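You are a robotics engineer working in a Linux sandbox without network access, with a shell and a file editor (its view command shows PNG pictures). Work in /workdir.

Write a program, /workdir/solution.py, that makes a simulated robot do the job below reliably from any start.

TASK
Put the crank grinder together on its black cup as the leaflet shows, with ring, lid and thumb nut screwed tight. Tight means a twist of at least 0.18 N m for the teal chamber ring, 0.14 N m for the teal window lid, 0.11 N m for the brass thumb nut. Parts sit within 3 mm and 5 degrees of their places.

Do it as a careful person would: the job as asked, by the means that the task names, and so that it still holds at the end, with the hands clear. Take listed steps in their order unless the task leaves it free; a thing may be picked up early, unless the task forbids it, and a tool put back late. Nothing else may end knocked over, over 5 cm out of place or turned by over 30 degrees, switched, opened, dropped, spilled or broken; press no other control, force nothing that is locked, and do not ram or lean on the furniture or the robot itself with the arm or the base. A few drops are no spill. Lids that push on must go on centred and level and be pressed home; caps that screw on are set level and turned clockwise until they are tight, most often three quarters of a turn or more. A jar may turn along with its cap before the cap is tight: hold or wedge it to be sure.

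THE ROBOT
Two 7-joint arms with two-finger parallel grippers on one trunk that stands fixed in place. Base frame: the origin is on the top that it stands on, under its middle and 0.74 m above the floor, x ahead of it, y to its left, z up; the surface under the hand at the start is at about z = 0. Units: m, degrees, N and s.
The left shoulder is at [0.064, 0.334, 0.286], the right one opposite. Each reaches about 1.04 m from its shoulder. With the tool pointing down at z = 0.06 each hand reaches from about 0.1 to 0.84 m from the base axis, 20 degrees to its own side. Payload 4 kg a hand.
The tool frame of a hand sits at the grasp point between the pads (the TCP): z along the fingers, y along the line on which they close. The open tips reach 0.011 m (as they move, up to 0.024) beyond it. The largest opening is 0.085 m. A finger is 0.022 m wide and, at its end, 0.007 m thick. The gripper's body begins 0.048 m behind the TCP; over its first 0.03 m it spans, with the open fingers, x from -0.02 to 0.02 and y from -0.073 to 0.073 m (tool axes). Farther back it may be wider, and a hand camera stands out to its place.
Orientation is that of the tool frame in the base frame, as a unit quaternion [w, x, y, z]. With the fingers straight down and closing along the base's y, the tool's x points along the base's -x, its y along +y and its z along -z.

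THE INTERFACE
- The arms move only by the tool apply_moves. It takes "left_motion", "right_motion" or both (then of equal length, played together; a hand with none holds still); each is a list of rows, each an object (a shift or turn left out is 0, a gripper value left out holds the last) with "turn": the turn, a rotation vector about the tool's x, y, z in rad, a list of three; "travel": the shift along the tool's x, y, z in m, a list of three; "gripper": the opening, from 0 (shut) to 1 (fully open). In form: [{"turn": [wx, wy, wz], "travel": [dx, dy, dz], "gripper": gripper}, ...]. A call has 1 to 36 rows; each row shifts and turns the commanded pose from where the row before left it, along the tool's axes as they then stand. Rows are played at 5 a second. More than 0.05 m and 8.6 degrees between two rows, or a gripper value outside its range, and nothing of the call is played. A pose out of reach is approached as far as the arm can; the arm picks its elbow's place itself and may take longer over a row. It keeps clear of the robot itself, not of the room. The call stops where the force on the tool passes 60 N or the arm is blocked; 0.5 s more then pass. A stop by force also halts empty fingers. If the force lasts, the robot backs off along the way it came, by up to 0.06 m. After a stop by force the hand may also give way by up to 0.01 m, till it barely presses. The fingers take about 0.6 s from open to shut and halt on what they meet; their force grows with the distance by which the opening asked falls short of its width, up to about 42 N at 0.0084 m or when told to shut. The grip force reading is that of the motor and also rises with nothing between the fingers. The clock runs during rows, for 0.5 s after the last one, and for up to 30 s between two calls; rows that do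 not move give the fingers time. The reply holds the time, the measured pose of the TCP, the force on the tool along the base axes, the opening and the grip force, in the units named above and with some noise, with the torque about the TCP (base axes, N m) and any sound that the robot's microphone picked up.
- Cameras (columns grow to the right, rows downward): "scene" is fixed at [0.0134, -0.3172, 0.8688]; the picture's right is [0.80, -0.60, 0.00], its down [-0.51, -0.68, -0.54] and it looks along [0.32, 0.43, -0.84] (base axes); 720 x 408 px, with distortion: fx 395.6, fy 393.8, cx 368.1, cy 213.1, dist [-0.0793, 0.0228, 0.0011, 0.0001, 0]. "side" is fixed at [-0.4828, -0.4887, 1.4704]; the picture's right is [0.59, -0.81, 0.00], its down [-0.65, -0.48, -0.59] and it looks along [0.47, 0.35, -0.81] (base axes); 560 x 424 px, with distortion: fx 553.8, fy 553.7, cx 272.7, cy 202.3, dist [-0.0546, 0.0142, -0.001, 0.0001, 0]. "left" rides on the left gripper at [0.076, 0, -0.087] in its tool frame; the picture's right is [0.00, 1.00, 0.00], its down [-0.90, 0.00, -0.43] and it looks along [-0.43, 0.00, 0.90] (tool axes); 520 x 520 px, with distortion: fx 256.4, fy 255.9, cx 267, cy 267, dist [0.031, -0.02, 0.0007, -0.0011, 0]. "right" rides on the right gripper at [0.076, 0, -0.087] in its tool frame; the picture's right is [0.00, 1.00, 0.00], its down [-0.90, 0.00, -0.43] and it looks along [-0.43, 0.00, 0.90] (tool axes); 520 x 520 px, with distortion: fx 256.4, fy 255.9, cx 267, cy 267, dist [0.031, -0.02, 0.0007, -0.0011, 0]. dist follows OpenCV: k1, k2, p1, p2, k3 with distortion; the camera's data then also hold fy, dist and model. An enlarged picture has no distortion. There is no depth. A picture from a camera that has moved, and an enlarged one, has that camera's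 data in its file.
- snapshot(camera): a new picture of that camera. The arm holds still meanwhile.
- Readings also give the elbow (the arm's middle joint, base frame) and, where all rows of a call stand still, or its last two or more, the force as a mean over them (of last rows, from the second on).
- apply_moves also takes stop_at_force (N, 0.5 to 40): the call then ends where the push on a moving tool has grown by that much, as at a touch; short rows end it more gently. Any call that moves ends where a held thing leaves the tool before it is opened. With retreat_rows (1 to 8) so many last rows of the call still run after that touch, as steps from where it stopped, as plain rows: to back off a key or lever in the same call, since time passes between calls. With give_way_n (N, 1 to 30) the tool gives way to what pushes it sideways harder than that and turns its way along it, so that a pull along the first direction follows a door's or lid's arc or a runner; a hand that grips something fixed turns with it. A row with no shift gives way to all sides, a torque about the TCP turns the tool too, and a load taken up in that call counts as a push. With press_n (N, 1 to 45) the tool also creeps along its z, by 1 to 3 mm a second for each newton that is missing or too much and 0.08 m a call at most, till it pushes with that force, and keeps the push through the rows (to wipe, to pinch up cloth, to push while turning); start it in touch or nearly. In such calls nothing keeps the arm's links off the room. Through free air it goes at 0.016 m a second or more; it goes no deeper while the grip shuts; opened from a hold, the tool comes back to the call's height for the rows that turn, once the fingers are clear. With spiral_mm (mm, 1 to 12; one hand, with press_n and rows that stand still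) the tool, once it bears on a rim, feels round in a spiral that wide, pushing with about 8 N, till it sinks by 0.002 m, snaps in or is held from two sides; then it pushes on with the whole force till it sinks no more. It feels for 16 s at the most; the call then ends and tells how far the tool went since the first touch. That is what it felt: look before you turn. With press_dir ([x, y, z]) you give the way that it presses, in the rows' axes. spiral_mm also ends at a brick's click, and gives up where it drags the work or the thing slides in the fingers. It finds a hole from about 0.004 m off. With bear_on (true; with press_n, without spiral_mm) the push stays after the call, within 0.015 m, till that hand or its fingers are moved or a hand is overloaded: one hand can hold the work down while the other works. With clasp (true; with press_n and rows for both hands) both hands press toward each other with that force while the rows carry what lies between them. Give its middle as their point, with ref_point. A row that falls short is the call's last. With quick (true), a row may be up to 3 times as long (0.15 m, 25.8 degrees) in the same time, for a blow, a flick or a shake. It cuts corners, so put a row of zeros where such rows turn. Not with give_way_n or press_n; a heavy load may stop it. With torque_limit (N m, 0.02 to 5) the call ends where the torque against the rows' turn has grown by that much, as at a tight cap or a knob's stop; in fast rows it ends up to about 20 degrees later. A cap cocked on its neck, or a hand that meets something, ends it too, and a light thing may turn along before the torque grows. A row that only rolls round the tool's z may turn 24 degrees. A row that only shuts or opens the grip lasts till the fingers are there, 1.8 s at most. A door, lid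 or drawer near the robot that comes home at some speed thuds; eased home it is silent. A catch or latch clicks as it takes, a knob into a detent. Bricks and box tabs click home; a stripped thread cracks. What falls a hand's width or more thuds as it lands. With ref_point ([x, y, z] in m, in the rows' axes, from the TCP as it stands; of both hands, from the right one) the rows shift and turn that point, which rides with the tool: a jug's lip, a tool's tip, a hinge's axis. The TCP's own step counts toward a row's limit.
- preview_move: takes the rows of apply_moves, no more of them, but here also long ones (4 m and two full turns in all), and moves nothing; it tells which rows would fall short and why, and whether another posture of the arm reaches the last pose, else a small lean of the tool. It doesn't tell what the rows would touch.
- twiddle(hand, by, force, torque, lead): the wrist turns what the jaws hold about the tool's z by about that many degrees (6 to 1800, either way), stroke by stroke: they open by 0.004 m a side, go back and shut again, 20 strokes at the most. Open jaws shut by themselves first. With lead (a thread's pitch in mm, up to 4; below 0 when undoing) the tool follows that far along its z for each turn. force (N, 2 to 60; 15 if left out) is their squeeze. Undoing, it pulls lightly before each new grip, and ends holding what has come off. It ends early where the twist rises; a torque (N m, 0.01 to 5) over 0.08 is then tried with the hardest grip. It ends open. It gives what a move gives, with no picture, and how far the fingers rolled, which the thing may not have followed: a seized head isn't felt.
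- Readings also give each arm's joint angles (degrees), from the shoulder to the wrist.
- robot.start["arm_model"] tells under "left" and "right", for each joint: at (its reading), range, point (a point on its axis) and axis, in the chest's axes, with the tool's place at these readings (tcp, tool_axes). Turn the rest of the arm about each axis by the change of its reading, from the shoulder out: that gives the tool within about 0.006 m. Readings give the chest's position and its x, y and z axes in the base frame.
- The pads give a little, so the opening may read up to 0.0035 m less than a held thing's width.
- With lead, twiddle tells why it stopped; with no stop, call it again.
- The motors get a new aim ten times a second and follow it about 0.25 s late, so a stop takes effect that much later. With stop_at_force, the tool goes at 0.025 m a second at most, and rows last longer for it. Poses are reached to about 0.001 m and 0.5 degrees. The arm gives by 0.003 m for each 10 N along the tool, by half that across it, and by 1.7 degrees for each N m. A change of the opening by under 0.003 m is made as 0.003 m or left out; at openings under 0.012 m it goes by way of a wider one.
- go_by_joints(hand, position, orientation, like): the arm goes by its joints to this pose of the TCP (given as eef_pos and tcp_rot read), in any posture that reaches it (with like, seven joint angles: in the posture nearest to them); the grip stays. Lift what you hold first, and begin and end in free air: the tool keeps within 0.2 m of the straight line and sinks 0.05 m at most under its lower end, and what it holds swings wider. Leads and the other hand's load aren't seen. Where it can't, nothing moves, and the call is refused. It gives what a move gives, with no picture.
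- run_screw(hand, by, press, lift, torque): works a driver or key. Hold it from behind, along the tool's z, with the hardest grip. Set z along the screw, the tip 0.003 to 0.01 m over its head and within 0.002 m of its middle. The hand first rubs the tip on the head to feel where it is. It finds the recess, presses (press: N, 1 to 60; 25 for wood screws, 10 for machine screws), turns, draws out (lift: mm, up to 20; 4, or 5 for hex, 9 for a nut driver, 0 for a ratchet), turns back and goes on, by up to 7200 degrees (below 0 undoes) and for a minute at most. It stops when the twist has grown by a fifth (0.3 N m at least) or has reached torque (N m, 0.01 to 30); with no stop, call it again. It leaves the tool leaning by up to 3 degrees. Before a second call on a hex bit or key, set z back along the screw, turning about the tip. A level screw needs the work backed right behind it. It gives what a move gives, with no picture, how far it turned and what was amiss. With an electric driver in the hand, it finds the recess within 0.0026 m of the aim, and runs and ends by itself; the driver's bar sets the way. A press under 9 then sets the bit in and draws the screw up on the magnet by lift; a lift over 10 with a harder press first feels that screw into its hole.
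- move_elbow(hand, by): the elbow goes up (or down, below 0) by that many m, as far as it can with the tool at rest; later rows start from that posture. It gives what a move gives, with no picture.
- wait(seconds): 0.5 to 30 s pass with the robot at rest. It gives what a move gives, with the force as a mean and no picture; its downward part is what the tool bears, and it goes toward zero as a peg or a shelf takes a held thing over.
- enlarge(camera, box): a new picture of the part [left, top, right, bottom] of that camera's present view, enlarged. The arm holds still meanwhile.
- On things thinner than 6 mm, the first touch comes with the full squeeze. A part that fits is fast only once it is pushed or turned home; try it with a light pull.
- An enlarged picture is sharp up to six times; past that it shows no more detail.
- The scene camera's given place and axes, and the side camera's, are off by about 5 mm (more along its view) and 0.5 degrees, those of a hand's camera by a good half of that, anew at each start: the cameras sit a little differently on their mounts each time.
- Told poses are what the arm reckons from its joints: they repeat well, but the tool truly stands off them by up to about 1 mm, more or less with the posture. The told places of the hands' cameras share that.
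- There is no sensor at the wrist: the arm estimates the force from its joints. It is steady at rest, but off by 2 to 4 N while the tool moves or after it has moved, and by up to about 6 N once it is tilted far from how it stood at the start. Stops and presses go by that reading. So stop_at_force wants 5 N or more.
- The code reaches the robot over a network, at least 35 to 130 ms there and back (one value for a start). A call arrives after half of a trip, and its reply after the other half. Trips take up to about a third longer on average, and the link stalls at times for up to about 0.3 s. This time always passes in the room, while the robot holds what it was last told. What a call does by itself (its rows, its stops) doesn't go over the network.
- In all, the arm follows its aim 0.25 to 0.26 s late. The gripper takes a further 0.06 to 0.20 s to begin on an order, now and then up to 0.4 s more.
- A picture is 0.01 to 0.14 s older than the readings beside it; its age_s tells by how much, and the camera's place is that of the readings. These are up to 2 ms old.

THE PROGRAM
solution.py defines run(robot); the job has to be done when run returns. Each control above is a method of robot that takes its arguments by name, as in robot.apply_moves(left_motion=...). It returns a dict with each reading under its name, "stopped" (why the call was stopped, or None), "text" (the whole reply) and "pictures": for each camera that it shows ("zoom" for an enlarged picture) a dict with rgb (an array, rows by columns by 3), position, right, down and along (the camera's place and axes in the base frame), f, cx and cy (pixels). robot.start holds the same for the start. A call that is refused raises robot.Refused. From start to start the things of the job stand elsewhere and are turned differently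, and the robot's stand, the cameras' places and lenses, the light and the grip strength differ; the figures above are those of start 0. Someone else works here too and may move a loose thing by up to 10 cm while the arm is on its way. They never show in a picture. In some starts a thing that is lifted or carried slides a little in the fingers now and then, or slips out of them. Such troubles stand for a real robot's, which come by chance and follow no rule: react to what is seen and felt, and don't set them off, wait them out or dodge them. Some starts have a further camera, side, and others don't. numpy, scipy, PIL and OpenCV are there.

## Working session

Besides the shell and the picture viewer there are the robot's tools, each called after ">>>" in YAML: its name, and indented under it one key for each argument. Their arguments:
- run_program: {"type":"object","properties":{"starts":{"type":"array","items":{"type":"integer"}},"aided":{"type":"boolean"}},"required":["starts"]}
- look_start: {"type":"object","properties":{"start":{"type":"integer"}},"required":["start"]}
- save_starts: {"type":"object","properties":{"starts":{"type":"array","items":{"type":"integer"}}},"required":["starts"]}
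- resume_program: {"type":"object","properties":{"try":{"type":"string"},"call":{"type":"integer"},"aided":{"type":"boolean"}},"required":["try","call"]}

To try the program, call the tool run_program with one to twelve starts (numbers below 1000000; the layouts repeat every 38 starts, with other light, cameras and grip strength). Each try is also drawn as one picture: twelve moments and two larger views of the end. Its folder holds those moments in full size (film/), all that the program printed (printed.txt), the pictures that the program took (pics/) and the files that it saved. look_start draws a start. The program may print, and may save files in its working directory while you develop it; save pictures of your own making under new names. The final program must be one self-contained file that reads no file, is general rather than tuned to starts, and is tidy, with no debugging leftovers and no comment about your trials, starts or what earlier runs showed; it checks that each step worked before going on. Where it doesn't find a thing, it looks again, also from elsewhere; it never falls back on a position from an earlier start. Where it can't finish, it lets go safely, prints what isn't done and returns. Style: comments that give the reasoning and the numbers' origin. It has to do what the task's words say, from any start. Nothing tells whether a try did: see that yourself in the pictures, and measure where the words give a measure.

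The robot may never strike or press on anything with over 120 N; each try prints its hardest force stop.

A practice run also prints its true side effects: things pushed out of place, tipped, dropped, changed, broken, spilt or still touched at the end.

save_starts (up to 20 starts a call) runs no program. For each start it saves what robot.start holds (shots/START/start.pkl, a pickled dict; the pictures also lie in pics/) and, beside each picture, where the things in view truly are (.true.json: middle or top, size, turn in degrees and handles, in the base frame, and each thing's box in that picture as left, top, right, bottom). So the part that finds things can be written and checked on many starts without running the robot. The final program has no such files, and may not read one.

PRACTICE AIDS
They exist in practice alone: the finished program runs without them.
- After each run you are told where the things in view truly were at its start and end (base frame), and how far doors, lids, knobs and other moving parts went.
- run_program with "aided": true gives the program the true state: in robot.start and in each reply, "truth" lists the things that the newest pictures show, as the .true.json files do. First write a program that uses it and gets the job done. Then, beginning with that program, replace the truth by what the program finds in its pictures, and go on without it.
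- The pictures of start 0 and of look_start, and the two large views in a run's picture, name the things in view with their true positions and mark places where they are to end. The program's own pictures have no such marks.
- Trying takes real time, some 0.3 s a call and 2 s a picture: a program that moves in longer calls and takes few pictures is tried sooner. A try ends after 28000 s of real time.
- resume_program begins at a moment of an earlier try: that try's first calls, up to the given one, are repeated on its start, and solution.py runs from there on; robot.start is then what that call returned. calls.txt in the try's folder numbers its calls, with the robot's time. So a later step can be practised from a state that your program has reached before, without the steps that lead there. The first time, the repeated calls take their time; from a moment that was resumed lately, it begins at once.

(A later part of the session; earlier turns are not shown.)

```bash
cd /workdir && cat src/e_view.py src/f_parts.py src/g_eyes.py
```

```text
# ---------------------------------------------------------------- pictures and outlines

class View:
    """A picture with its camera. For a hand camera, `tool` is the hand's pose and `mount` the
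    camera's error on it: a shift (m) and a turn (rad), both in the tool's axes."""

    def __init__(self, picture, tool=None, mount=None):
        self.picture, self.tool = picture, tool
        self.rgb = np.asarray(picture["rgb"])
        self.size = vec(*self.rgb.shape[1::-1])
        self.focal = vec(picture["f"], picture.get("fy", picture["f"]))
        self.middle = vec(picture["cx"], picture["cy"])
        self.dist = picture.get("dist")
        self.remount(np.zeros(6) if mount is None else mount)

    def remount(self, mount):
        tool = np.eye(3) if self.tool is None else axes_of(self.tool)
        self.origin = self.picture["position"] + tool @ mount[:3]
        self.axes = rotation(tool @ mount[3:]) @ np.array([self.picture[k] for k in ("right", "down", "along")]).T

    def project(self, points):
        local = (points - self.origin) @ self.axes
        xy = local[..., :2] / np.maximum(local[..., 2:], 1e-3)
        if self.dist is not None:
            k1, k2, p1, p2, k3 = self.dist
            x, y = xy[..., 0], xy[..., 1]
            # Beyond the picture's corners the lens polynomial would fold back into the picture.
            r2 = np.minimum(x * x + y * y, 2.5)
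            xy = xy * (1 + r2 * (k1 + r2 * (k2 + r2 * k3)))[..., None] + np.stack(
                [2 * p1 * x * y + p2 * (r2 + 2 * x * x), p1 * (r2 + 2 * y * y) + 2 * p2 * x * y], -1)
        return xy * self.focal + self.middle

    def shows(self, pixels, border=0):
        return ((pixels >= border) & (pixels <= self.size - 1 - border)).all(-1)

    def scale(self, point):
        """Pixels to a metre at that point."""
        return self.focal[0] / ((point - self.origin) @ self.axes[:, 2])


def sample(image, pixels):
    return cv2.remap(image, pixels.astype(np.float32), None, cv2.INTER_LINEAR, borderMode=cv2.BORDER_REPLICATE)


class Spot(namedtuple("Spot", "point axes")):
    """Where a part is: the middle of its underside, and its axes (z up when it stands upright)."""

    def moved(self, change):
        return Spot(self.point + change[:3], rotation(change[3:]) @ self.axes)

    def place(self, local):
        return self.point + local @ self.axes.T

    def within(self, pose):
        """The same spot in the frame of a tool pose."""
        tool = axes_of(pose)
        return Spot((self.point - pose[:3]) @ tool, tool.T @ self.axes)

    def carried(self, pose):
        """The reverse of `within`."""
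        tool = axes_of(pose)
        return Spot(pose[:3] + tool @ self.point, tool @ self.axes)

    def variants(self, heights=(0,), turns=((0, 0, 0),)):
        """The spot raised by each of the heights and turned by each rotation vector (degrees)."""
        return [self.moved(np.r_[height * UP, np.radians(turn)]) for height in heights for turn in turns]

    def level(self, point, yaw):
        """For a spot in the tool frame: the tool pose that carries it upright to the point."""
        axis = DOWN @ self.axes[:, 2]
        hinge = np.cross(axis, UP)
        lean = hinge * np.arctan2(norm(hinge), axis[2]) / max(norm(hinge), 1e-12)
        return turned(np.r_[point - rotation(lean) @ DOWN @ self.point, 0.0, np.degrees(lean[:2])], point, yaw)

    @property
    def tilt(self):
        return np.degrees(np.arccos(np.clip(self.axes[2, 2], -1, 1)))

    @property
    def yaw(self):
        return heading(self.axes[:, 0])


def standing(point, yaw=0.0):
    return Spot(np.array(point, float), spin(yaw))


class Shape:
    """The edges of a part and the solids that can hide them, in mm from the middle of its underside.
    circles: (radius, z[, x]); lines: (x, y, z, x, y, z); tubes: (inner, outer, low, high[, x])."""

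    def __init__(self, circles=(), tubes=(), lines=()):
        points, tangents, groups = [], [], []
        for radius, z, *x in circles:
            around = np.linspace(0, 360, int(24 + 3 * radius), endpoint=False)
            points.append(radius * toward(around) + vec(sum(x), 0, z))
            tangents.append(toward(around + 90))
        for line in lines:
            a, b = vec(*line[:3]), vec(*line[3:])
            points.append(np.linspace(a, b, int(3 + 1.5 * norm(b - a)))[1:-1])
            tangents.append(np.tile((b - a) / norm(b - a), (len(points[-1]), 1)))
        self.group = np.concatenate([np.full(len(p), i) for i, p in enumerate(points)])
        self.points, self.tangents = np.concatenate(points) * MM, np.concatenate(tangents)
        self.tubes = np.array([list(tube) + [0] * (5 - len(tube)) for tube in tubes]).reshape(-1, 5) * MM

    def visible(self, view, spot, gap=None):
        """Which edge points neither the part itself nor the fingers (at this gap) hide."""
        sight = (view.origin - spot.point) @ spot.axes - self.points
        rays = self.points[:, None] + (sight / norm(sight)[:, None])[:, None] * np.arange(0.7, 50, 0.7)[:, None] * MM
        hidden = np.zeros(rays.shape[:2], bool)
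        for inner, outer, low, high, x in self.tubes:
            radius = np.hypot(rays[..., 0] - x, rays[..., 1])
            hidden |= (radius >= inner) & (radius < outer) & (rays[..., 2] > low) & (rays[..., 2] < high)
        if gap is not None:
            x, y, z = np.moveaxis((spot.place(rays) - view.tool[:3]) @ axes_of(view.tool), -1, 0)
            hidden |= (np.abs(x) < 0.012) & (np.abs(np.abs(y) - gap / 2 - 0.007) < 0.0077) & (z < reach(gap) + MM)
        return ~hidden.any(1) & view.shows(view.project(spot.place(self.points)), 3)


class Tracer:
    """Lays a shape's edges on the edges in one picture."""

    def __init__(self, view, shape, gap=None):
        self.view, self.shape, self.gap = view, shape, gap
        # A logarithm makes the faint edges of black parts count like those of bright ones.
        self.image = cv2.GaussianBlur(np.log(view.rgb.astype(np.float32) + 20), (0, 0), 1.0)

    def profiles(self, spot, width):
        """For each visible edge point the picture's edge strength along its normal, a pixel apart."""
        index = np.flatnonzero(self.shape.visible(self.view, spot, self.gap))
        if len(index) < 12:
            raise Trouble("the part is out of the picture")
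        points = self.shape.points[index]
        pixels = self.view.project(spot.place(points))
        along = self.view.project(spot.place(points + 0.1 * MM * self.shape.tangents[index])) - pixels
        along /= norm(along)[:, None]
        normals = along[:, ::-1] * vec(1, -1)
        across = pixels[:, None] + np.arange(-width - 1, width + 2)[:, None] * normals[:, None]
        values = sum(sample(self.image, across + k * along[:, None]) for k in (-2, 0, 2)) / 3
        return index, pixels, normals, norm(values[:, 2:] - values[:, :-2]) / 2

    def search(self, spot, radius):
        """The shift across the part's axis, up to `radius`, that puts most of its edges on edges."""
        scale = self.view.scale(spot.point)
        width = int(radius * scale * 1.1) + 2
        index, pixels, normals, strength = self.profiles(spot, width)
        strength = np.minimum(strength, 0.12) ** 0.5
        steps = np.arange(-radius, radius, 1.5 / scale)
        grid = np.stack(np.meshgrid(steps, steps), -1).reshape(-1, 2)
        grid = grid[norm(grid) <= radius]
        points = spot.place(self.shape.points[index])
        slopes = np.array([((self.view.project(points + MM * axis) - pixels) * normals).sum(1) / MM for axis in spot.axes.T[:2]])
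        columns = np.clip(np.rint(grid @ slopes).astype(int) + width, 0, 2 * width)
        score = strength[np.arange(len(index)), columns].mean(1)
        return Spot(spot.point + spot.axes[:, :2] @ grid[score.argmax()], spot.axes), score.max()

    def match(self, spot, width):
        """Pairs each edge point with the strongest picture edge near it, to a part of a pixel."""
        index, pixels, normals, strength = self.profiles(spot, int(2 * width) + 1)
        left, mid, right = strength[:, :-2], strength[:, 1:-1], strength[:, 2:]
        offsets = np.arange(mid.shape[1]) - mid.shape[1] // 2
        peaks = np.where((mid > left) & (mid >= right) & (mid > 0.012), mid ** 0.5, 0) * np.exp(-0.5 * (offsets / width) ** 2)
        pick = np.arange(len(index)), peaks.argmax(1)
        found = peaks[pick] > 0
        a, b, c = left[pick][found], mid[pick][found], right[pick][found]
        offset = offsets[pick[1]][found] + 0.5 * (a - c) / (a - 2 * b + c)
        self.seen, self.index, self.normals = len(index), index[found], normals[found]
        self.targets = pixels[found] + offset[:, None] * self.normals
        self.weights = np.minimum(b / 0.05, 1.0) ** 0.5

    def misses(self, spot):
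        return ((self.view.project(spot.place(self.shape.points[self.index])) - self.targets) * self.normals).sum(1)

    def support(self, spot):
        """The share of the visible edge points that lie on a picture edge."""
        self.match(spot, 1.5)
        return (self.weights * (np.abs(self.misses(spot)) < 1.3)).sum() / self.seen


def solve(residuals, spread):
    """Robust least squares for a change whose entries are expected within `spread` (0: fixed)."""
    spread = np.array(spread, float)
    free = np.eye(len(spread))[spread > 0] * spread
    x = np.zeros(len(free))
    # The first round takes all points alike; later ones discount those that lie far off.
    for scale in (30.0, 2.0, 1.0, 1.0, 1.0):
        misses = residuals(x @ free)
        jac = np.array([residuals((x + 0.01 * unit) @ free) - misses for unit in np.eye(len(x))]).T / 0.01
        # Edge points err in runs, not one by one: ten of them count as one good to half a pixel.
        weights = 0.4 / (1 + (misses / scale) ** 2)
        x = x - np.linalg.solve(jac.T @ (weights[:, None] * jac) + np.eye(len(x)), jac.T @ (weights * misses) + x)
    return x @ free


def refine(tracer, start, spread, widths=(5, 3, 2, 1.5), first=None):
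    """The spot near `start` (within `spread`: shift in m, turn in rad) that fits the picture best."""
    spot = first or start
    for width in widths:
        tracer.match(spot, width)
        spot = start.moved(solve(lambda change: tracer.weights * tracer.misses(start.moved(change)), spread))
    return spot


# ---------------------------------------------------------------- the parts

def square(half, z):
    corners = [(half, half), (-half, half), (-half, -half), (half, -half)]
    return [(*a, z, *b, z) for a, b in zip(corners, corners[1:] + corners[:1])]


class Part:
    """Sizes in mm, measured on enlarged pictures. patch: least and greatest breadth of its patch of
    colour, and that patch's height; width: between the jaws; tip: height of the finger tips over
    its underside when it is held; seat: height of its underside in the finished grinder; bulk:
    drums (x, radius, height) that cover it; thread: its length and pitch."""

    def __init__(self, name, colour, patch, width, tip, seat, bulk, thread=(0, 0), **edges):
        self.name, self.colour, self.patch = name, colour, np.array(patch) * MM
        self.width, self.tip, self.seat = width * MM, tip * MM, seat * MM
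        self.bulk, (self.thread, self.pitch) = np.array(bulk) * MM, np.array(thread) * MM
        self.radius, self.height = (self.bulk[:, 0] + self.bulk[:, 1]).max(), self.bulk[:, 2].max()
        self.shape = Shape(**edges)

    def obstacles(self, spot):
        return [drum(spot.place(vec(x, 0, 0)), radius, spot.point[2] + height) for x, radius, height in self.bulk]

    def balls(self, spot):
        """Balls of 10 mm radius round the part's underside, which is what could strike something."""
        rim = [vec(x, 0, 0.01) + (radius - 0.01) * toward(np.arange(0, 360, 45.0)) for x, radius, _ in self.bulk]
        return np.insert(spot.place(np.concatenate(rim)), 3, 0.01, axis=1)


CUP = Part("cup", "black", (42, 80, 11), 56, 3, 0, [(0, 28, 21)],
           circles=[(28, 15.5), (21.97, 20.35), (22.8, 21.2), (24, 21.3), (24.9, 20.2)],
           tubes=[(22.1, 27.8, 0, 15.3), (22.1, 24.7, 0, 20.1)])
SCREEN = Part("screen", "yellow", (36, 66, 8), 49, 5.5, 17.2, [(0, 24.5, 12.4)],
              circles=[(24.55, 11.7), (23.8, 12.5), (18.42, 12)], tubes=[(18.5, 24.4, 4, 11.6)])
RING = Part("ring", "teal", (42, 80, 17), 56, 12, 16.2, [(0, 28, 33)], thread=(3.4, 1.5),
            circles=[(27.95, 27.5), (21.95, 32.3), (22.8, 33.1), (24, 33.2), (24.7, 32)],
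            tubes=[(22.1, 27.8, 0, 27.3), (22.1, 24.6, 0, 31.9)])
PLATE = Part("plate", "red", (36, 66, 10), 49, 6, 45.3, [(0, 24.5, 16)],
             circles=[(24.55, 15.25), (22.28, 15.35), (22.9, 16.1), (23.85, 16.2), (1.5, 14.6)],
             tubes=[(22.4, 24.4, 4, 15.2)])
ROTOR = Part("rotor", "purple", (28, 58, 9), 12, 14, 52.5, [(0, 21.5, 11), (0, 6, 41)],
             circles=[(21.55, 10.5), (6.05, 21.3), (2, 41.2), (3, 39.9)],
             tubes=[(0, 21.4, 7, 10.4), (0, 5.9, 0, 21.2), (0, 4.5, 0, 30), (0, 2.9, 0, 39.8)])
LID = Part("lid", "teal", (42, 80, 13), 56, 7, 44.8, [(0, 28, 22.5)], thread=(2.9, 1.5),
           circles=[(28, 21.4), (27.1, 22.5), (22.4, 22.5), (9.65, 22.5), (6.62, 22.6)], tubes=[(22.5, 27.8, 0, 21.3)])
CRANK = Part("crank", "black", (7, 28, 20), 18, 1.5, 74.5, [(0, 12, 8), (21, 9, 8), (42, 9, 30.5)],
             circles=[(7.48, 28.15, 42.1), (5.53, 30.5, 42.1)], tubes=[(0, 7.3, 8, 28, 42.1)],
             lines=square(8.93, 7.7) + square(4.4, 7.7) + [(10, y, 7.35, 46, y, 7.35) for y in (-6.8, 6.8)])
NUT = Part("nut", "yellow", (10, 30, 7), 20, 5, 82.3, [(0, 10, 12)], thread=(5.8, 1),
           circles=[(9.45, 12), (10, 11.1), (3.45, 11.45)], tubes=[(3.6, 9.8, 0, 11)])
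# The order of the leaflet's eight steps.
ORDER = (CUP, SCREEN, RING, PLATE, ROTOR, LID, CRANK, NUT)
# The crank's knob: its distance from the shaft and its thickness.
CRANK_ARM, KNOB_WIDTH = 0.0421, 0.015
# The rotor's 8 mm square, which the crank's hole has to meet.
SHAFT = Shape(lines=square(4, 29.9) + square(4, 22), tubes=[(0, 3, 0, 40.5), (0, 3.9, 0, 29)])


# ---------------------------------------------------------------- measuring from close by

# How far a hand camera may sit off its told place (m) and turn (rad), in the tool's axes.
MOUNT_SPREAD = (0.003, 0.003, 0.006, 0.007, 0.007, 0.007)
# A part's outline laid on the part has 80 % and more of its points on edges, elsewhere 60 % at most.
SEEN = 0.66
Fit = namedtuple("Fit", "spot support tracer")


class Eyes:
    """The hand cameras, with what has been learnt about how they sit on their hands."""

    def __init__(self, rig):
        self.rig = rig
        self.first = {hand: View(rig.robot.start["pictures"][hand], rig.pose(hand)) for hand in HANDS}
        self.mounts = {}

    def zoom(self, hand, points, margin):
        """An enlarged picture of the points, with a margin (m) round them."""
        first = self.first[hand]
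        seen = Spot(points.mean(0), np.eye(3)).within(self.rig.pose(hand)).carried(first.tool)
        pixels = first.project(seen.place(points - points.mean(0)))
        middle = (pixels.min(0) + pixels.max(0)) / 2
        if not first.shows(middle):
            raise Trouble("the place is out of the camera's view")
        # Enlarging more than six times shows no more detail.
        size = max(np.ptp(pixels, axis=0).max() / 2 + margin * first.scale(seen.point), first.size[0] / 12)
        box = np.clip(np.r_[middle - size, middle + size], 0, np.tile(first.size, 2))
        picture = self.rig.call("enlarge", camera=hand, box=[int(v) for v in box])["pictures"]["zoom"]
        return View(picture, self.rig.pose(hand), self.mounts.get(hand))

    def fit(self, hand, part, guesses, radius, spread):
        """Takes a picture and finds the part within `radius` of one of the guessed spots."""
        points = np.concatenate([guess.place(part.shape.points[::5]) for guess in guesses])
        return find(Tracer(self.zoom(hand, points, radius + 0.003), part.shape, self.rig.gap(hand)), guesses, radius, spread)

    def calibrate(self, hand, fits):
        """Finds the camera's mount from fits of one round part that stands on the table, seen from
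        several sides. Each view may be off by 0.15 mm of its own, as the arm's readings are."""
        spots, _, tracers = zip(*fits)
        middle = standing(np.mean([spot.point for spot in spots], 0) * LEVEL)

        def arrange(x):
            for tracer in tracers:
                tracer.view.remount(x[:6])
            return [standing(middle.point + np.r_[x[6:8], 0] + own) for own in x[8:].reshape(-1, 3)]

        spread = MOUNT_SPREAD + (0.005, 0.005) + (0.00015,) * 3 * len(tracers)
        for width in (2, 2, 1.5):
            for tracer, spot in zip(tracers, spots):
                tracer.match(spot, width)
            x = solve(lambda x: np.concatenate([t.weights * t.misses(spot) for t, spot in zip(tracers, arrange(x))]), spread)
            spots = arrange(x)
        if min(tracer.support(spot) for tracer, spot in zip(tracers, spots)) < SEEN:
            raise Trouble("the views of the part disagree")
        self.mounts[hand] = x[:6]
        self.first[hand].remount(x[:6])


def find(tracer, guesses, radius, spread):
    found = sorted((tracer.search(guess, radius) for guess in guesses), key=lambda pair: -pair[1])
    spots = [refine(tracer, spot, spread) for spot, _ in found[:3]]
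    return max((Fit(spot, tracer.support(spot), tracer) for spot in spots), key=lambda fit: fit.support)
```

```bash
cd /workdir && cat src/h_survey.py src/i_bench.py
```

```text
# ---------------------------------------------------------------- finding things from afar

# The table is charted in cells of 2 mm, as far as the arms can reach down on it.
CELL = 0.002
CHART = np.stack(np.meshgrid(np.arange(-0.36, 0.86, CELL), np.arange(-0.8, 0.8, CELL), [0.0], indexing="ij"), -1)[:, :, 0]

# The coloured drawings on the leaflet: mm to the left of its middle, and up from its foot.
DRAWINGS = {"black": [(163, 194), (137, 261), (62, 97), (-106, 103), (-71, 33), (-188, 69)],
            "yellow": [(81, 233), (-24, 130), (7, 101), (-71, 113), (-150, 69)],
            "teal": [(1, 214), (-25, 261), (162, 78), (-71, 66), (162, 42), (88, 44), (7, 43), (-79, 176), (-160, 172)],
            "red": [(-80, 226), (-106, 261)], "purple": [(-160, 219)]}
CARTON_HEIGHT = 0.09


class Overview:
    """A wide picture sorted by colour. `arms` are obstacles for the arms as they then stood."""

    def __init__(self, view, arms):
        self.view, self.arms = view, arms
        image = np.log(cv2.GaussianBlur(view.rgb.astype(np.float32), (0, 0), 0.7) + 4)
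        # Colours count relative to the table's, which takes out the light and the camera's cast.
        near = CHART[::5, ::5][(np.abs(CHART[::5, ::5] - vec(0.25, 0, 0)) < vec(0.3, 0.45, 1)).all(-1)]
        pixels, covered = self.place(near)
        table = sample(image, pixels[covered][None])[0] if covered.sum() > 50 else image.reshape(-1, 3)
        r, g, b = np.moveaxis(image - np.median(table, 0), -1, 0)
        masks = {"teal": (g - r > 0.3) & (b - g < 0.4), "red": r - g > 0.7, "purple": (b - g > 0.55) & (r - g > 0.1),
                 "yellow": (g - b > 0.3) & (np.abs(r - g) < 0.4),
                 "black": (np.maximum(np.maximum(r, g), b) < -0.8) & (np.abs(r - g) < 0.3) & (np.abs(g - b) < 0.45),
                 "carton": (r - b > 0.2) & (r - b < 1.0) & (r - g > 0.03) & (r - g < 0.45) & (r > -0.7)}
        self.masks = {colour: mask.astype(np.float32) for colour, mask in masks.items()}

    def place(self, points):
        """The pixels of the points, and which are in the picture. The open fingers begin at 58 %
        of a hand camera's height."""
        pixels = self.view.project(points)
        last = self.view.size[1] * (1.0 if self.view.tool is None else 0.58)
        return pixels, self.view.shows(pixels) & (pixels[..., 1] < last)

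    def chart(self, colour, height):
        """The colour's mask laid out on the level at that height, and where the picture covers it."""
        pixels, covered = self.place(CHART + height * UP)
        return (sample(self.masks[colour], pixels) > 0.5) & covered, covered

    def sees(self, point, furniture):
        """Whether a part's breadth about the point is in the picture and in plain sight."""
        points = point + 0.02 * toward(np.arange(0, 360, 90.0))
        lines = points + np.linspace(0, 1, 60)[:, None, None] * (self.view.origin - points)
        return self.place(points)[1].all() and all(thing(lines).min() > 0 for thing in furniture + self.arms)

    def patches(self, part, furniture, floor=0.0):
        """Middles of the patches in plain sight that have the colour and breadth of the part, for
        a part that stands at the height `floor`."""
        height = floor + part.patch[2]
        mask = cv2.morphologyEx(self.chart(part.colour, height)[0].astype(np.uint8), cv2.MORPH_CLOSE, np.ones((3, 3)))
        found = []
        for outline in cv2.findContours(mask, cv2.RETR_EXTERNAL, cv2.CHAIN_APPROX_SIMPLE)[0]:
            (column, row), sides, _ = cv2.minAreaRect(outline)
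            short, long = (np.sort(sides) + 1) * CELL
            point = CHART[0, 0] + CELL * vec(row, column, 0)
            # A slanting view draws a patch out by up to the part's height.
            if part.patch[0] < short < part.patch[1] and long < part.patch[1] + floor + part.height:
                if self.sees(point + height * UP, furniture):
                    found.append(point)
        return np.array(found).reshape(-1, 3)


def find_leaflet(overviews):
    """The easel whose drawings fall on their colours in most pictures, and how many do."""
    def score(feet, yaw, blurred):
        total = np.zeros(len(feet))
        slope = np.sin(BOARD_LEAN) * toward(yaw) + np.cos(BOARD_LEAN) * UP
        for overview, masks in zip(overviews, blurred):
            facing = (feet - overview.view.origin) @ np.cross(slope, toward(yaw + 90.0)) < -0.05
            for colour, places in DRAWINGS.items():
                pixels, covered = overview.place(feet[:, None] + MM * np.array(places) @ np.array([toward(yaw + 90.0), slope]))
                total += (sample(masks[colour], pixels) * covered).sum(1) * facing
        return total

    foot, yaw = vec(0.45, 0, 0), 0.0
    for blur, span, step, turns in ((2, vec(0.4, 0.6), 0.012, np.arange(-100, 101, 4.0)),
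                                    (4, vec(0.02, 0.02), 0.002, np.arange(-6, 6.1, 0.75))):
        blurred = [{colour: cv2.GaussianBlur(o.masks[colour], (0, 0), blur) for colour in DRAWINGS} for o in overviews]
        feet = foot + np.stack(np.meshgrid(*(np.arange(-s, s, step) for s in span), [0.0]), -1).reshape(-1, 3)
        scores = np.array([score(feet, yaw + turn, blurred) for turn in turns])
        i, j = np.unravel_index(scores.argmax(), scores.shape)
        foot, yaw = feet[j], yaw + turns[i]
    return foot, yaw, scores.max()


def find_cartons(overviews, furniture):
    """Centre, yaw and size of boxes round the cells that have a carton's colour, at the height
    of its top, in most of the pictures that see them."""
    votes, voters = np.zeros((2,) + CHART.shape[:2])
    coarse = CHART[4::8, 4::8] + CARTON_HEIGHT * UP
    for overview in overviews:
        mask, covered = overview.chart("carton", CARTON_HEIGHT)
        lines = coarse + np.linspace(0, 0.8, 16)[:, None, None, None] * (overview.view.origin - coarse)
        free = np.min([thing(lines).min(0) for thing in furniture + overview.arms], 0)
        covered &= cv2.resize(free, CHART.shape[1::-1]) > 0.01
        votes, voters = votes + (mask & covered), voters + covered
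    mask = ((votes > 0.7 * voters) & (CHART[..., 0] < 0.7)).astype(np.uint8)
    # Specks go first; then the 48 mm tape, which bright light bleaches, is bridged.
    for operation, cells in ((cv2.MORPH_OPEN, 9), (cv2.MORPH_CLOSE, 31)):
        mask = cv2.morphologyEx(mask, operation, np.ones((cells, cells)))
    boxes = []
    for outline in cv2.findContours(mask, cv2.RETR_EXTERNAL, cv2.CHAIN_APPROX_SIMPLE)[0]:
        (column, row), (width, depth), angle = cv2.minAreaRect(outline)
        if width * depth * CELL ** 2 > 0.006:
            boxes.append((CHART[0, 0] + vec(row * CELL, column * CELL, CARTON_HEIGHT / 2), -angle, (depth * CELL, width * CELL, CARTON_HEIGHT)))
    return boxes


def candidates(part, overviews, furniture, floor=0.0):
    """Places of the part's patches, best first: those on which the pictures agree."""
    patches = [overview.patches(part, furniture, floor) for overview in overviews]
    rated = []
    for point in np.concatenate(patches):
        near = [found[norm(found - point) < 0.022] for found in patches]
        middle = np.concatenate(near).mean(0)
        against = sum(len(found) == 0 and o.sees(middle + (floor + part.patch[2]) * UP, furniture) for found, o in zip(near, overviews))
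        rated.append((sum(len(found) > 0 for found in near) - 0.7 * against, middle))
    places = []
    for _, point in sorted(rated, key=lambda pair: -pair[0]):
        if all(norm(point - place) > 0.025 for place in places):
            places.append(point)
    return places


# ---------------------------------------------------------------- keeping track of the table

# An idle hand waits high up at its own side, with its camera on the middle of the table.
PARK = {hand: pose_at(vec(0.3, 0.46 * side, 0.4), 70 * side, -15) for hand, side in SIDE.items()}
# Lookouts for the left hand (x, y, yaw, pitch), mirrored for the right. Together the first four
# see all that the arms can reach; the others see behind the arms' feet, the trunk and the cartons.
LOOKOUTS = (((0.36, 0.46, 0, -20), (0.27, 0.15, 0, -15), (0.33, 0.12, 0, 20), (0.36, 0.46, 0, 15)),
            ((0.2, 0.62, 60, -15), (0.5, 0.3, 0, 0), (0.42, 0.0, -30, -5), (0.1, 0.1, -90, 0)))
CAMERA = vec(0.076, 0, -0.087)
# Finger tips and carried parts pass at this height: just over the tallest loose part (41 mm).
OVERHEAD = 0.048


def leeway(part, rise=0.001, tilt=0.0):
    """How far a fit may stray from its guess: shifts in m, turns in rad. Only the crank has a yaw."""
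    return 0.002, 0.002, rise, tilt, tilt, 0.05 * (part is CRANK)


class Bench:
    """What stands where, and the looking that keeps this up to date."""

    def __init__(self, robot):
        self.rig = Rig(robot)
        self.eyes = Eyes(self.rig)
        # Until the furniture is found, all space up to the leaflet's top counts as taken.
        self.furniture = [lambda p: p[..., 2] - BOARD_LENGTH * np.cos(BOARD_LEAN) - 0.01]
        self.spots = {}    # part: where it was last seen
        self.built = []    # the parts of the stack, from the cup up
        self.held = {}     # hand: the part in it, and its spot in the tool frame

    @property
    def site(self):
        return self.spots[CUP].point * LEVEL

    @property
    def marker(self):
        """The topmost broad part of the stack, by which the stack is seen."""
        return [part for part in self.built if part not in (CRANK, NUT)][-1]

    def obstacles(self, parts):
        return self.furniture + [thing for part in parts for thing in part.obstacles(self.spots[part])]

    def others(self, *but):
        return [part for part in self.spots if part not in but]

    def load(self, hand):
        return self.held[hand][0].balls(self.held[hand][1]) if hand in self.held else None

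    def record(self, part, spot):
        """Notes where a part is; a part of the stack takes the whole stack with it."""
        if part in self.built:
            for other in self.built:
                old = self.spots[other]
                self.spots[other] = Spot(np.r_[spot.point[:2], old.point[2]], old.axes)
        self.spots[part] = spot

    def parked(self, hand):
        return norm(self.rig.pose(hand)[:3] - PARK[hand][:3]) < 0.015

    def park(self, hand):
        if not self.parked(hand):
            if not self.rig.travel(hand, PARK[hand], self.obstacles(self.spots)):
                raise Trouble(f"the {hand} arm finds no way out")
            self.rig.straighten(hand)

    def sight(self, poses, point, but=None):
        """A penalty for poses from which furniture, the robot or the stack would hide the point."""
        cameras = poses[:, :3] + axes_of(poses) @ CAMERA
        lines = point + np.linspace(0.15, 1, 8)[:, None, None] * (cameras - point)
        things = self.obstacles([part for part in self.built if part is not but]) + self.rig.body
        return 300 * np.minimum(np.min([thing(lines).min(0) for thing in things], 0) - 0.025, 0)

    def go(self, hands, poses, gap, parts, bonus=0.0, alone=True):
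        """Of rows of poses (row, pose, 6), picks the best that one of the hands can go through
        clear of the parts, and brings that hand to the row's first pose. Returns hand and row."""
        obstacles = self.obstacles(parts)
        marks = np.array([self.rig.rate(hand, poses, gap, obstacles, self.load(hand)) - self.parked(hand) for hand in hands]) + bonus
        for _ in range(6):
            which, row = np.unravel_index(marks.argmax(), marks.shape)
            if marks[which, row] == -np.inf:
                break
            hand, load = hands[which], self.load(hands[which])
            if alone:
                self.park(OTHER[hand])
            # A load passes over the loose parts; it need not keep its distance from them too.
            way = self.obstacles(self.spots if load is None else self.built)
            if self.rig.travel(hand, poses[row, 0], way, load, list(poses[row, 1:])):
                return hand, row
            marks[which, norm(wrap(poses[:, 0, 3:] - poses[row, 0, 3:])) < 22] = -np.inf
        raise Trouble("no arm finds a clear way there")

    def look_at(self, point, distance, hands=HANDS, but=None):
        """Points a hand's fingers at the point from about that distance."""
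        choices = np.array([(yaw, pitch, more) for yaw in range(0, 360, 20) for pitch in (0, -25, 25) for more in (0, 0.08)], float)
        poses = np.array([backed(pose_at(point, yaw, pitch), distance + more) for yaw, pitch, more in choices])
        bonus = self.sight(poses, point, but) - np.abs(choices[:, 1]) / 10 - 30 * choices[:, 2]
        return self.go(hands, poses[:, None], FULL_GAP, self.spots, bonus)[0]

    def overview(self, hand):
        picture = self.rig.call("snapshot", camera=hand)["pictures"][hand]
        return Overview(View(picture, self.rig.pose(hand), self.eyes.mounts.get(hand)), self.rig.limbs(hand))

    def survey(self, lookouts):
        """Overviews from those of the lookouts that the arms can get to."""
        overviews = []
        for hand in sorted(HANDS, key=self.parked):
            self.park(OTHER[hand])
            for x, y, yaw, pitch in lookouts:
                if self.rig.travel(hand, pose_at(vec(x, y * SIDE[hand], 0.4), yaw * SIDE[hand], pitch), self.furniture):
                    overviews.append(self.overview(hand))
        return overviews

    def explore(self):
        """Finds the furniture, calibrates the hand cameras and finds the eight parts."""
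        overviews = [Overview(View(self.rig.robot.start["pictures"]["scene"]), self.rig.limbs())]
        for hand in HANDS:
            self.rig.shift(hand, max(0.315 - self.rig.pose(hand)[2], 0) * UP, 0.03)
        # The hand that is farther out on its own side leaves first, so that their ways don't cross.
        for hand in sorted(HANDS, key=lambda hand: -SIDE[hand] * self.rig.pose(hand)[1]):
            self.park(hand)
        for lookouts in LOOKOUTS:
            overviews += self.survey(lookouts)
            foot, yaw, matches = find_leaflet(overviews)
            if matches > 16:
                break
        else:
            raise Trouble("the leaflet was not found")
        self.furniture = [easel(foot - 0.004 * toward(yaw), yaw)]
        self.furniture += [block(*box) for box in find_cartons(overviews, self.furniture + self.rig.body)]
        for hand in sorted(HANDS, key=self.parked):
            if hand not in self.eyes.mounts:
                self.calibrate(hand, overviews)
        for part in ORDER:
            self.locate(part, overviews)

    def calibrate(self, hand, overviews):
        """Views a broad round part from both sides, from straight above and from higher up."""
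        stations = ((-100, 0.075, 0), (0, 0.07, 0.07), (0, 0.135, 0), (100, 0.075, 0))
        choices = []
        for part in (CUP, RING, LID, PLATE):
            for point in candidates(part, overviews, self.furniture + self.rig.body)[:2 if part.colour == "teal" else 1]:
                yaws = heading(point - self.rig.arms[hand].shoulder) + vec(0, -30, 30, -60, 60)
                poses = np.array([[pose_at(point + height * UP - back * toward(yaw + turn), yaw + turn)
                                   for turn, height, back in stations] for yaw in yaws])
                marks = self.rig.rate(hand, poses, FULL_GAP, self.furniture) - 0.1 * np.arange(len(yaws))
                # The camera serves best where it was calibrated: in front of the robot.
                choices.append((marks.max() - 20 * norm(point - vec(0.3, 0, 0)), part, point, poses[marks.argmax()]))
        for _, part, point, poses in sorted(choices, key=lambda choice: -choice[0]):
            try:
                fits = []
                for pose in poses:
                    self.go([hand], pose[None, None], FULL_GAP, [])
                    guesses = standing(point).variants(np.arange(-0.014, 0.0141, 0.002))
                    fits.append(self.eyes.fit(hand, part, guesses, 0.01 if fits else 0.018, leeway(part, 0.003)))
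                    if fits[-1].support < SEEN:
                        raise Trouble(f"this is not the {part.name}")
                    point = fits[-1].spot.point * LEVEL
                return self.eyes.calibrate(hand, fits)
            except Trouble as trouble:
                print(f"Calibrating on the {part.name} failed: {trouble}.")
        raise Trouble(f"the {hand} camera could not be calibrated")

    def inspect(self, part, point):
        """Looks closely at a patch of the part's colour; True if it is the part."""
        floor = self.spots[part].point[2] if part in self.built else 0.0
        point = point + floor * UP
        hand = self.look_at(point + part.patch[2] * UP, 0.1, but=part)
        # The crank's patch is its knob, and its arm may point any way from there.
        guesses = [standing(point - CRANK_ARM * toward(yaw), yaw) for yaw in np.arange(0, 360, 6.0)] if part is CRANK else [standing(point)]
        fit = self.eyes.fit(hand, part, guesses, 0.012 if part in (CRANK, NUT) else 0.018, leeway(part))
        if fit.support >= SEEN - 0.2 * (part is LID and CRANK in self.built):
            self.record(part, standing(np.r_[fit.spot.point[:2], floor], fit.spot.yaw))
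            return True
        return False

    def searches(self, near):
        """Ever wider sets of overviews: round a place, then of the whole table, then from elsewhere."""
        if near is not None:
            try:
                yield [self.overview(self.look_at(near * LEVEL + 0.12 * UP, 0.18))]
            except Trouble:
                pass
        for lookouts in LOOKOUTS:
            yield self.survey(lookouts)

    def locate(self, part, overviews=None, near=None):
        """Finds a part, or the stack by its marker, trying the patches nearest to `near` first."""
        floor = self.spots[part].point[2] if part in self.built else 0.0
        if part not in self.built:
            self.spots.pop(part, None)
        taken = self.others(*self.built) if part in self.built else self.others()
        for overviews in chain([overviews] if overviews else [], self.searches(near)):
            places = [point for point in candidates(part, overviews, self.furniture + self.rig.body, floor)
                      if all(norm((point - self.spots[other].point)[:2]) > 0.025 for other in taken)]
            for point in sorted(places[:4], key=lambda point: near is not None and norm((point - near)[:2]) > 0.15):
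                try:
                    if self.inspect(part, point):
                        return
                except Trouble as trouble:
                    print(f"A look for the {part.name} failed: {trouble}.")
        raise Trouble(f"the {part.name} was not found")

    def refresh(self):
        """Finds those loose parts anew whose place the parked hands' cameras show empty."""
        for hand in HANDS:
            self.park(hand)
        overviews = [self.overview(hand) for hand in HANDS]
        hiding = self.obstacles(self.built) + self.rig.body
        for part in self.others(*self.built):
            point = self.spots[part].place(vec(CRANK_ARM * (part is CRANK), 0, 0))
            seeing = [overview for overview in overviews if overview.sees(point + part.patch[2] * UP, hiding)]
            if seeing and not any((norm(overview.patches(part, hiding) - point) < 0.015).any() for overview in seeing):
                self.locate(part, overviews, point)
```

```bash
cd /workdir && cat dev/hook.py dev/resume.py dev/e11.py dev/build.sh
```

```text
import traceback, os
JOB=[None]; K=[0]; TRUTH={}
def log(*a):
    j=JOB[0]; print(f"[{j.rig.state['time_s']:.0f}]" if j else '',*a,flush=True)
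def mm(v): return np.round(np.array(v)*1000,1)
def tr(*names):
    return ' '.join(f"{n}{tuple(TRUTH[n]['centre'])}y{TRUTH[n]['yaw']:.0f}t{TRUTH[n]['tilt']}z{TRUTH[n]['foot_top_z'][0]}" for n in names if n in TRUTH)
def wrapm(cls,name,before=None,after=None):
    f=getattr(cls,name)
    def g(self,*a,**k):
        if before: before(self,*a,**k)
        r=f(self,*a,**k)
        if after: after(r,self,*a,**k)
        return r
    setattr(cls,name,g)
def nm(a): return [getattr(x,'name',None) or (np.round(x,3).tolist() if isinstance(x,(np.ndarray,float)) and np.size(x)<7 else x if isinstance(x,(str,int)) else '.') for x in a]
NCALL=[0]
def _call(r,s,name,**k):
    NCALL[0]+=1
    for t in r.get('truth') or []:
        for n in NAMES:
            if t['name'].endswith(n) or (n=='screen' and 'screen' in t['name']) or (n=='plate' and 'plate' in t['name']): TRUTH[n]=t
    if r.get('stopped'): log('   stopped:',r['stopped'][:110])
    for l in r.get('text','').split('\n'):
        if 'sound' in l.lower() or 'thud' in l or 'click' in l or 'crack' in l: log('   SOUND',l[:120])
wrapm(Rig,'call',after=_call)
def _fit(r,s,hand,part,guesses,*a):
    K[0]+=1; v=r.tracer.view; im=v.rgb[:,:,::-1].copy(); n=f'v{K[0]:03d}_{part.name}'
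    dump(v.picture,n,pose=v.tool,mount=s.mounts.get(hand),gap=r.tracer.gap,spot=tuple(r.spot),guesses=[tuple(g) for g in guesses],part=part.name,args=a)
    t=TRUTH.get(part.name); e=''
    if t: e=f" true-err {mm(r.spot.point-(np.array(t['centre'])*LEVEL-(0.0205*toward(t['yaw']) if part is CRANK else 0)+t['foot_top_z'][0]*UP))} t{t['tilt']}"+(f" dyaw {wrap(r.spot.yaw-t['yaw']):.1f}" if part is CRANK else '')
    log(f' fit {n} {hand[0]} su {r.support:.2f} at {mm(r.spot.point)} tilt {r.spot.tilt:.1f}'+e)
wrapm(Eyes,'fit',after=_fit)
wrapm(Eyes,'calibrate',after=lambda r,s,h,f:log('mount',h,mm(s.mounts[h])))
def _init(r,s,robot): JOB[0]=s
wrapm(Bench,'__init__',after=_init)
def _ov(r,s,hand):
    K[0]+=1; dump(r.view.picture,f'v{K[0]:03d}_wide',pose=r.view.tool,mount=s.eyes.mounts.get(hand),joints={h:s.rig.joints(h) for h in HANDS},hand=hand)
wrapm(Bench,'overview',after=_ov)
def state(s,name):
    pickle.dump(dict(spots={p.name:tuple(v) for p,v in s.spots.items()},built=[p.name for p in s.built],held={h:(p.name,tuple(v)) for h,(p,v) in s.held.items()},mounts=s.eyes.mounts,aims=s.rig.aims,furn=FURN,
        first={h:({k:v for k,v in f.picture.items() if k!='rgb'},f.tool) for h,f in s.eyes.first.items()},call=NCALL[0]),open(f'state_{NCALL[0]}_{name}.pk','wb'))
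FURN={}
_fl,_fc=find_leaflet,find_cartons
def find_leaflet(o): r=_fl(o); FURN['leaflet']=r; log('leaflet',r); return r
def find_cartons(o,f): r=_fc(o,f); FURN['cartons']=r; log('cartons',[(c[:2].round(3).tolist(),round(y),np.round(z[:2],2).tolist()) for c,y,z in r]); return r
for n in ('place_cup','put_on','run_down','tighten','tighten_nut'):
    if hasattr(Job,n): wrapm(Job,n,before=lambda s,*a,n=n,**k:(log('##',n,nm(a),'call',NCALL[0]),state(s,n+''.join('_'+x.name for x in a if hasattr(x,'name')))))
for n in ('pick','put_aside','locate','recover'):
    if hasattr(Job,n): wrapm(Job,n,before=lambda s,*a,n=n,**k:log('#',n,nm(a)))
wrapm(Job,'choose_site',after=lambda r,s:log('site',r,'cup',s.site))
wrapm(Bench,'go',after=lambda r,s,*a,**k:log('  go',r[0],np.round(s.rig.pose(r[0]),3),'q',s.rig.joints(r[0]).round().astype(int),'miss',mm(s.rig.miss(r[0]))))
wrapm(Job,'lower',before=lambda s,h,p:log('  lower from',mm(s.carried(h).point-p),'miss',mm(s.rig.miss(h))),after=lambda r,s,h,p:log('  lowered',mm(s.carried(h).point-p),'F',s.rig.state[h+'_wrist_force']))
wrapm(Job,'grips',after=lambda r,s,h,w:log('  gap',h,mm(s.rig.gap(h)),'N',s.rig.state[h+'_grip_force'],r,'miss',mm(s.rig.miss(h))))
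wrapm(Job,'take_top',after=lambda r,s,h,p,*a:log('  top height',mm(r),tr(p.name,'cup') if p is not NUT else tr('nut','crank','rotor')))
TW=[]
def _tw(r,s,h,*a):
    o=OTHER[h]; F,T=(np.array(s.rig.state[h+n]) for n in ('_wrist_force','_torque'))
    TW.append((-T[2]-np.cross(s.rig.pose(h)[:3]-s.site,F)[2],s.rig.state[o+'_torque'][2],np.cross(toward(s.rig.pose(h)[3]),F)[2]*CRANK_ARM,s.rig.gap(o),s.rig.gap(h),wrap(s.rig.pose(o)[3]-s.rig.aims[o][3]),s.rig.pose(h)[3]))
wrapm(Job,'twist',after=_tw)
def _wind(r,s,t,h,*a):
    w=np.array(TW); TW.clear(); f=lambda v:' '.join(f'{x:.2f}' for x in v)
    log('  wind',round(r,3),'base',f(w[0,:3]),'\n     holder',f(w[1:,0]-w[0,0]),'\n     turner',f(w[1:,1]-w[0,1]),'\n     lag',f(w[:,5]),'| h',f(w[-1:,6]-w[0,6]),'\n     gaps',*mm(w[:,3]),'| h',*mm(w[[0,-1],4]))
    if s.held[t][0] is NUT: print('     byforce',f(w[1:,2]-w[0,2]))
    if 'truth' in s.rig.robot.start: s.rig.call('snapshot',camera=t); log('  truth',tr('cup','ring','lid') if s.held[t][0] is not NUT else tr('nut','crank','rotor'))
wrapm(Job,'wind',after=_wind)
_run=run
def run(robot):
    t0=time.time()
    try: _run(robot)
    except Exception: traceback.print_exc(file=__import__('sys').stdout)
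    log('END calls',NCALL[0],'real',round(time.time()-t0),'cpu',round(time.process_time()))

def restore(robot,f):
    d=pickle.load(open(f,'rb')); P={p.name:p for p in ORDER}
    if 'arm_model' not in robot.start: robot.start['arm_model']=pickle.load(open('/workdir/shots/4/start.pkl','rb'))['arm_model']
    j=Job.__new__(Job); JOB[0]=j; j.rig=Rig(robot); j.rig.aims=d['aims']; e=j.eyes=Eyes.__new__(Eyes); e.rig=j.rig; e.mounts=d['mounts']
    e.first={h:View(dict(p,rgb=np.zeros((520,520,3),np.uint8)),t,e.mounts.get(h)) for h,(p,t) in d['first'].items()}
    j.spots={P[n]:Spot(*v) for n,v in d['spots'].items()}; j.built=[P[n] for n in d['built']]; j.held={h:(P[n],Spot(*v)) for h,(n,v) in d['held'].items()}
    foot,yaw,_=d['furn']['leaflet']; FURN.update(d['furn']); j.furniture=[easel(foot-0.004*toward(yaw),yaw)]+[block(*b) for b in d['furn']['cartons']]; NCALL[0]=d['call']; K[0]=d['call']
    for k,v in d.get('more',{}).items(): setattr(j,k,v)
    return j
def run(robot):
    j=restore(robot,'/workdir/runs/030_start4/state_342_tighten_lid.pk')
    try:
        j.tighten(LID); j.put_on(CRANK); j.run_down(j.put_on(NUT),NUT); j.tighten_nut()
    except Exception: traceback.print_exc(file=__import__('sys').stdout)
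#!/bin/bash
# usage: dev/build.sh [extra dev files]  -> solution.py
cd /workdir; cat src/[a-y]_*.py "$@" > solution.py; python3 -m py_compile solution.py && wc -l solution.py
```

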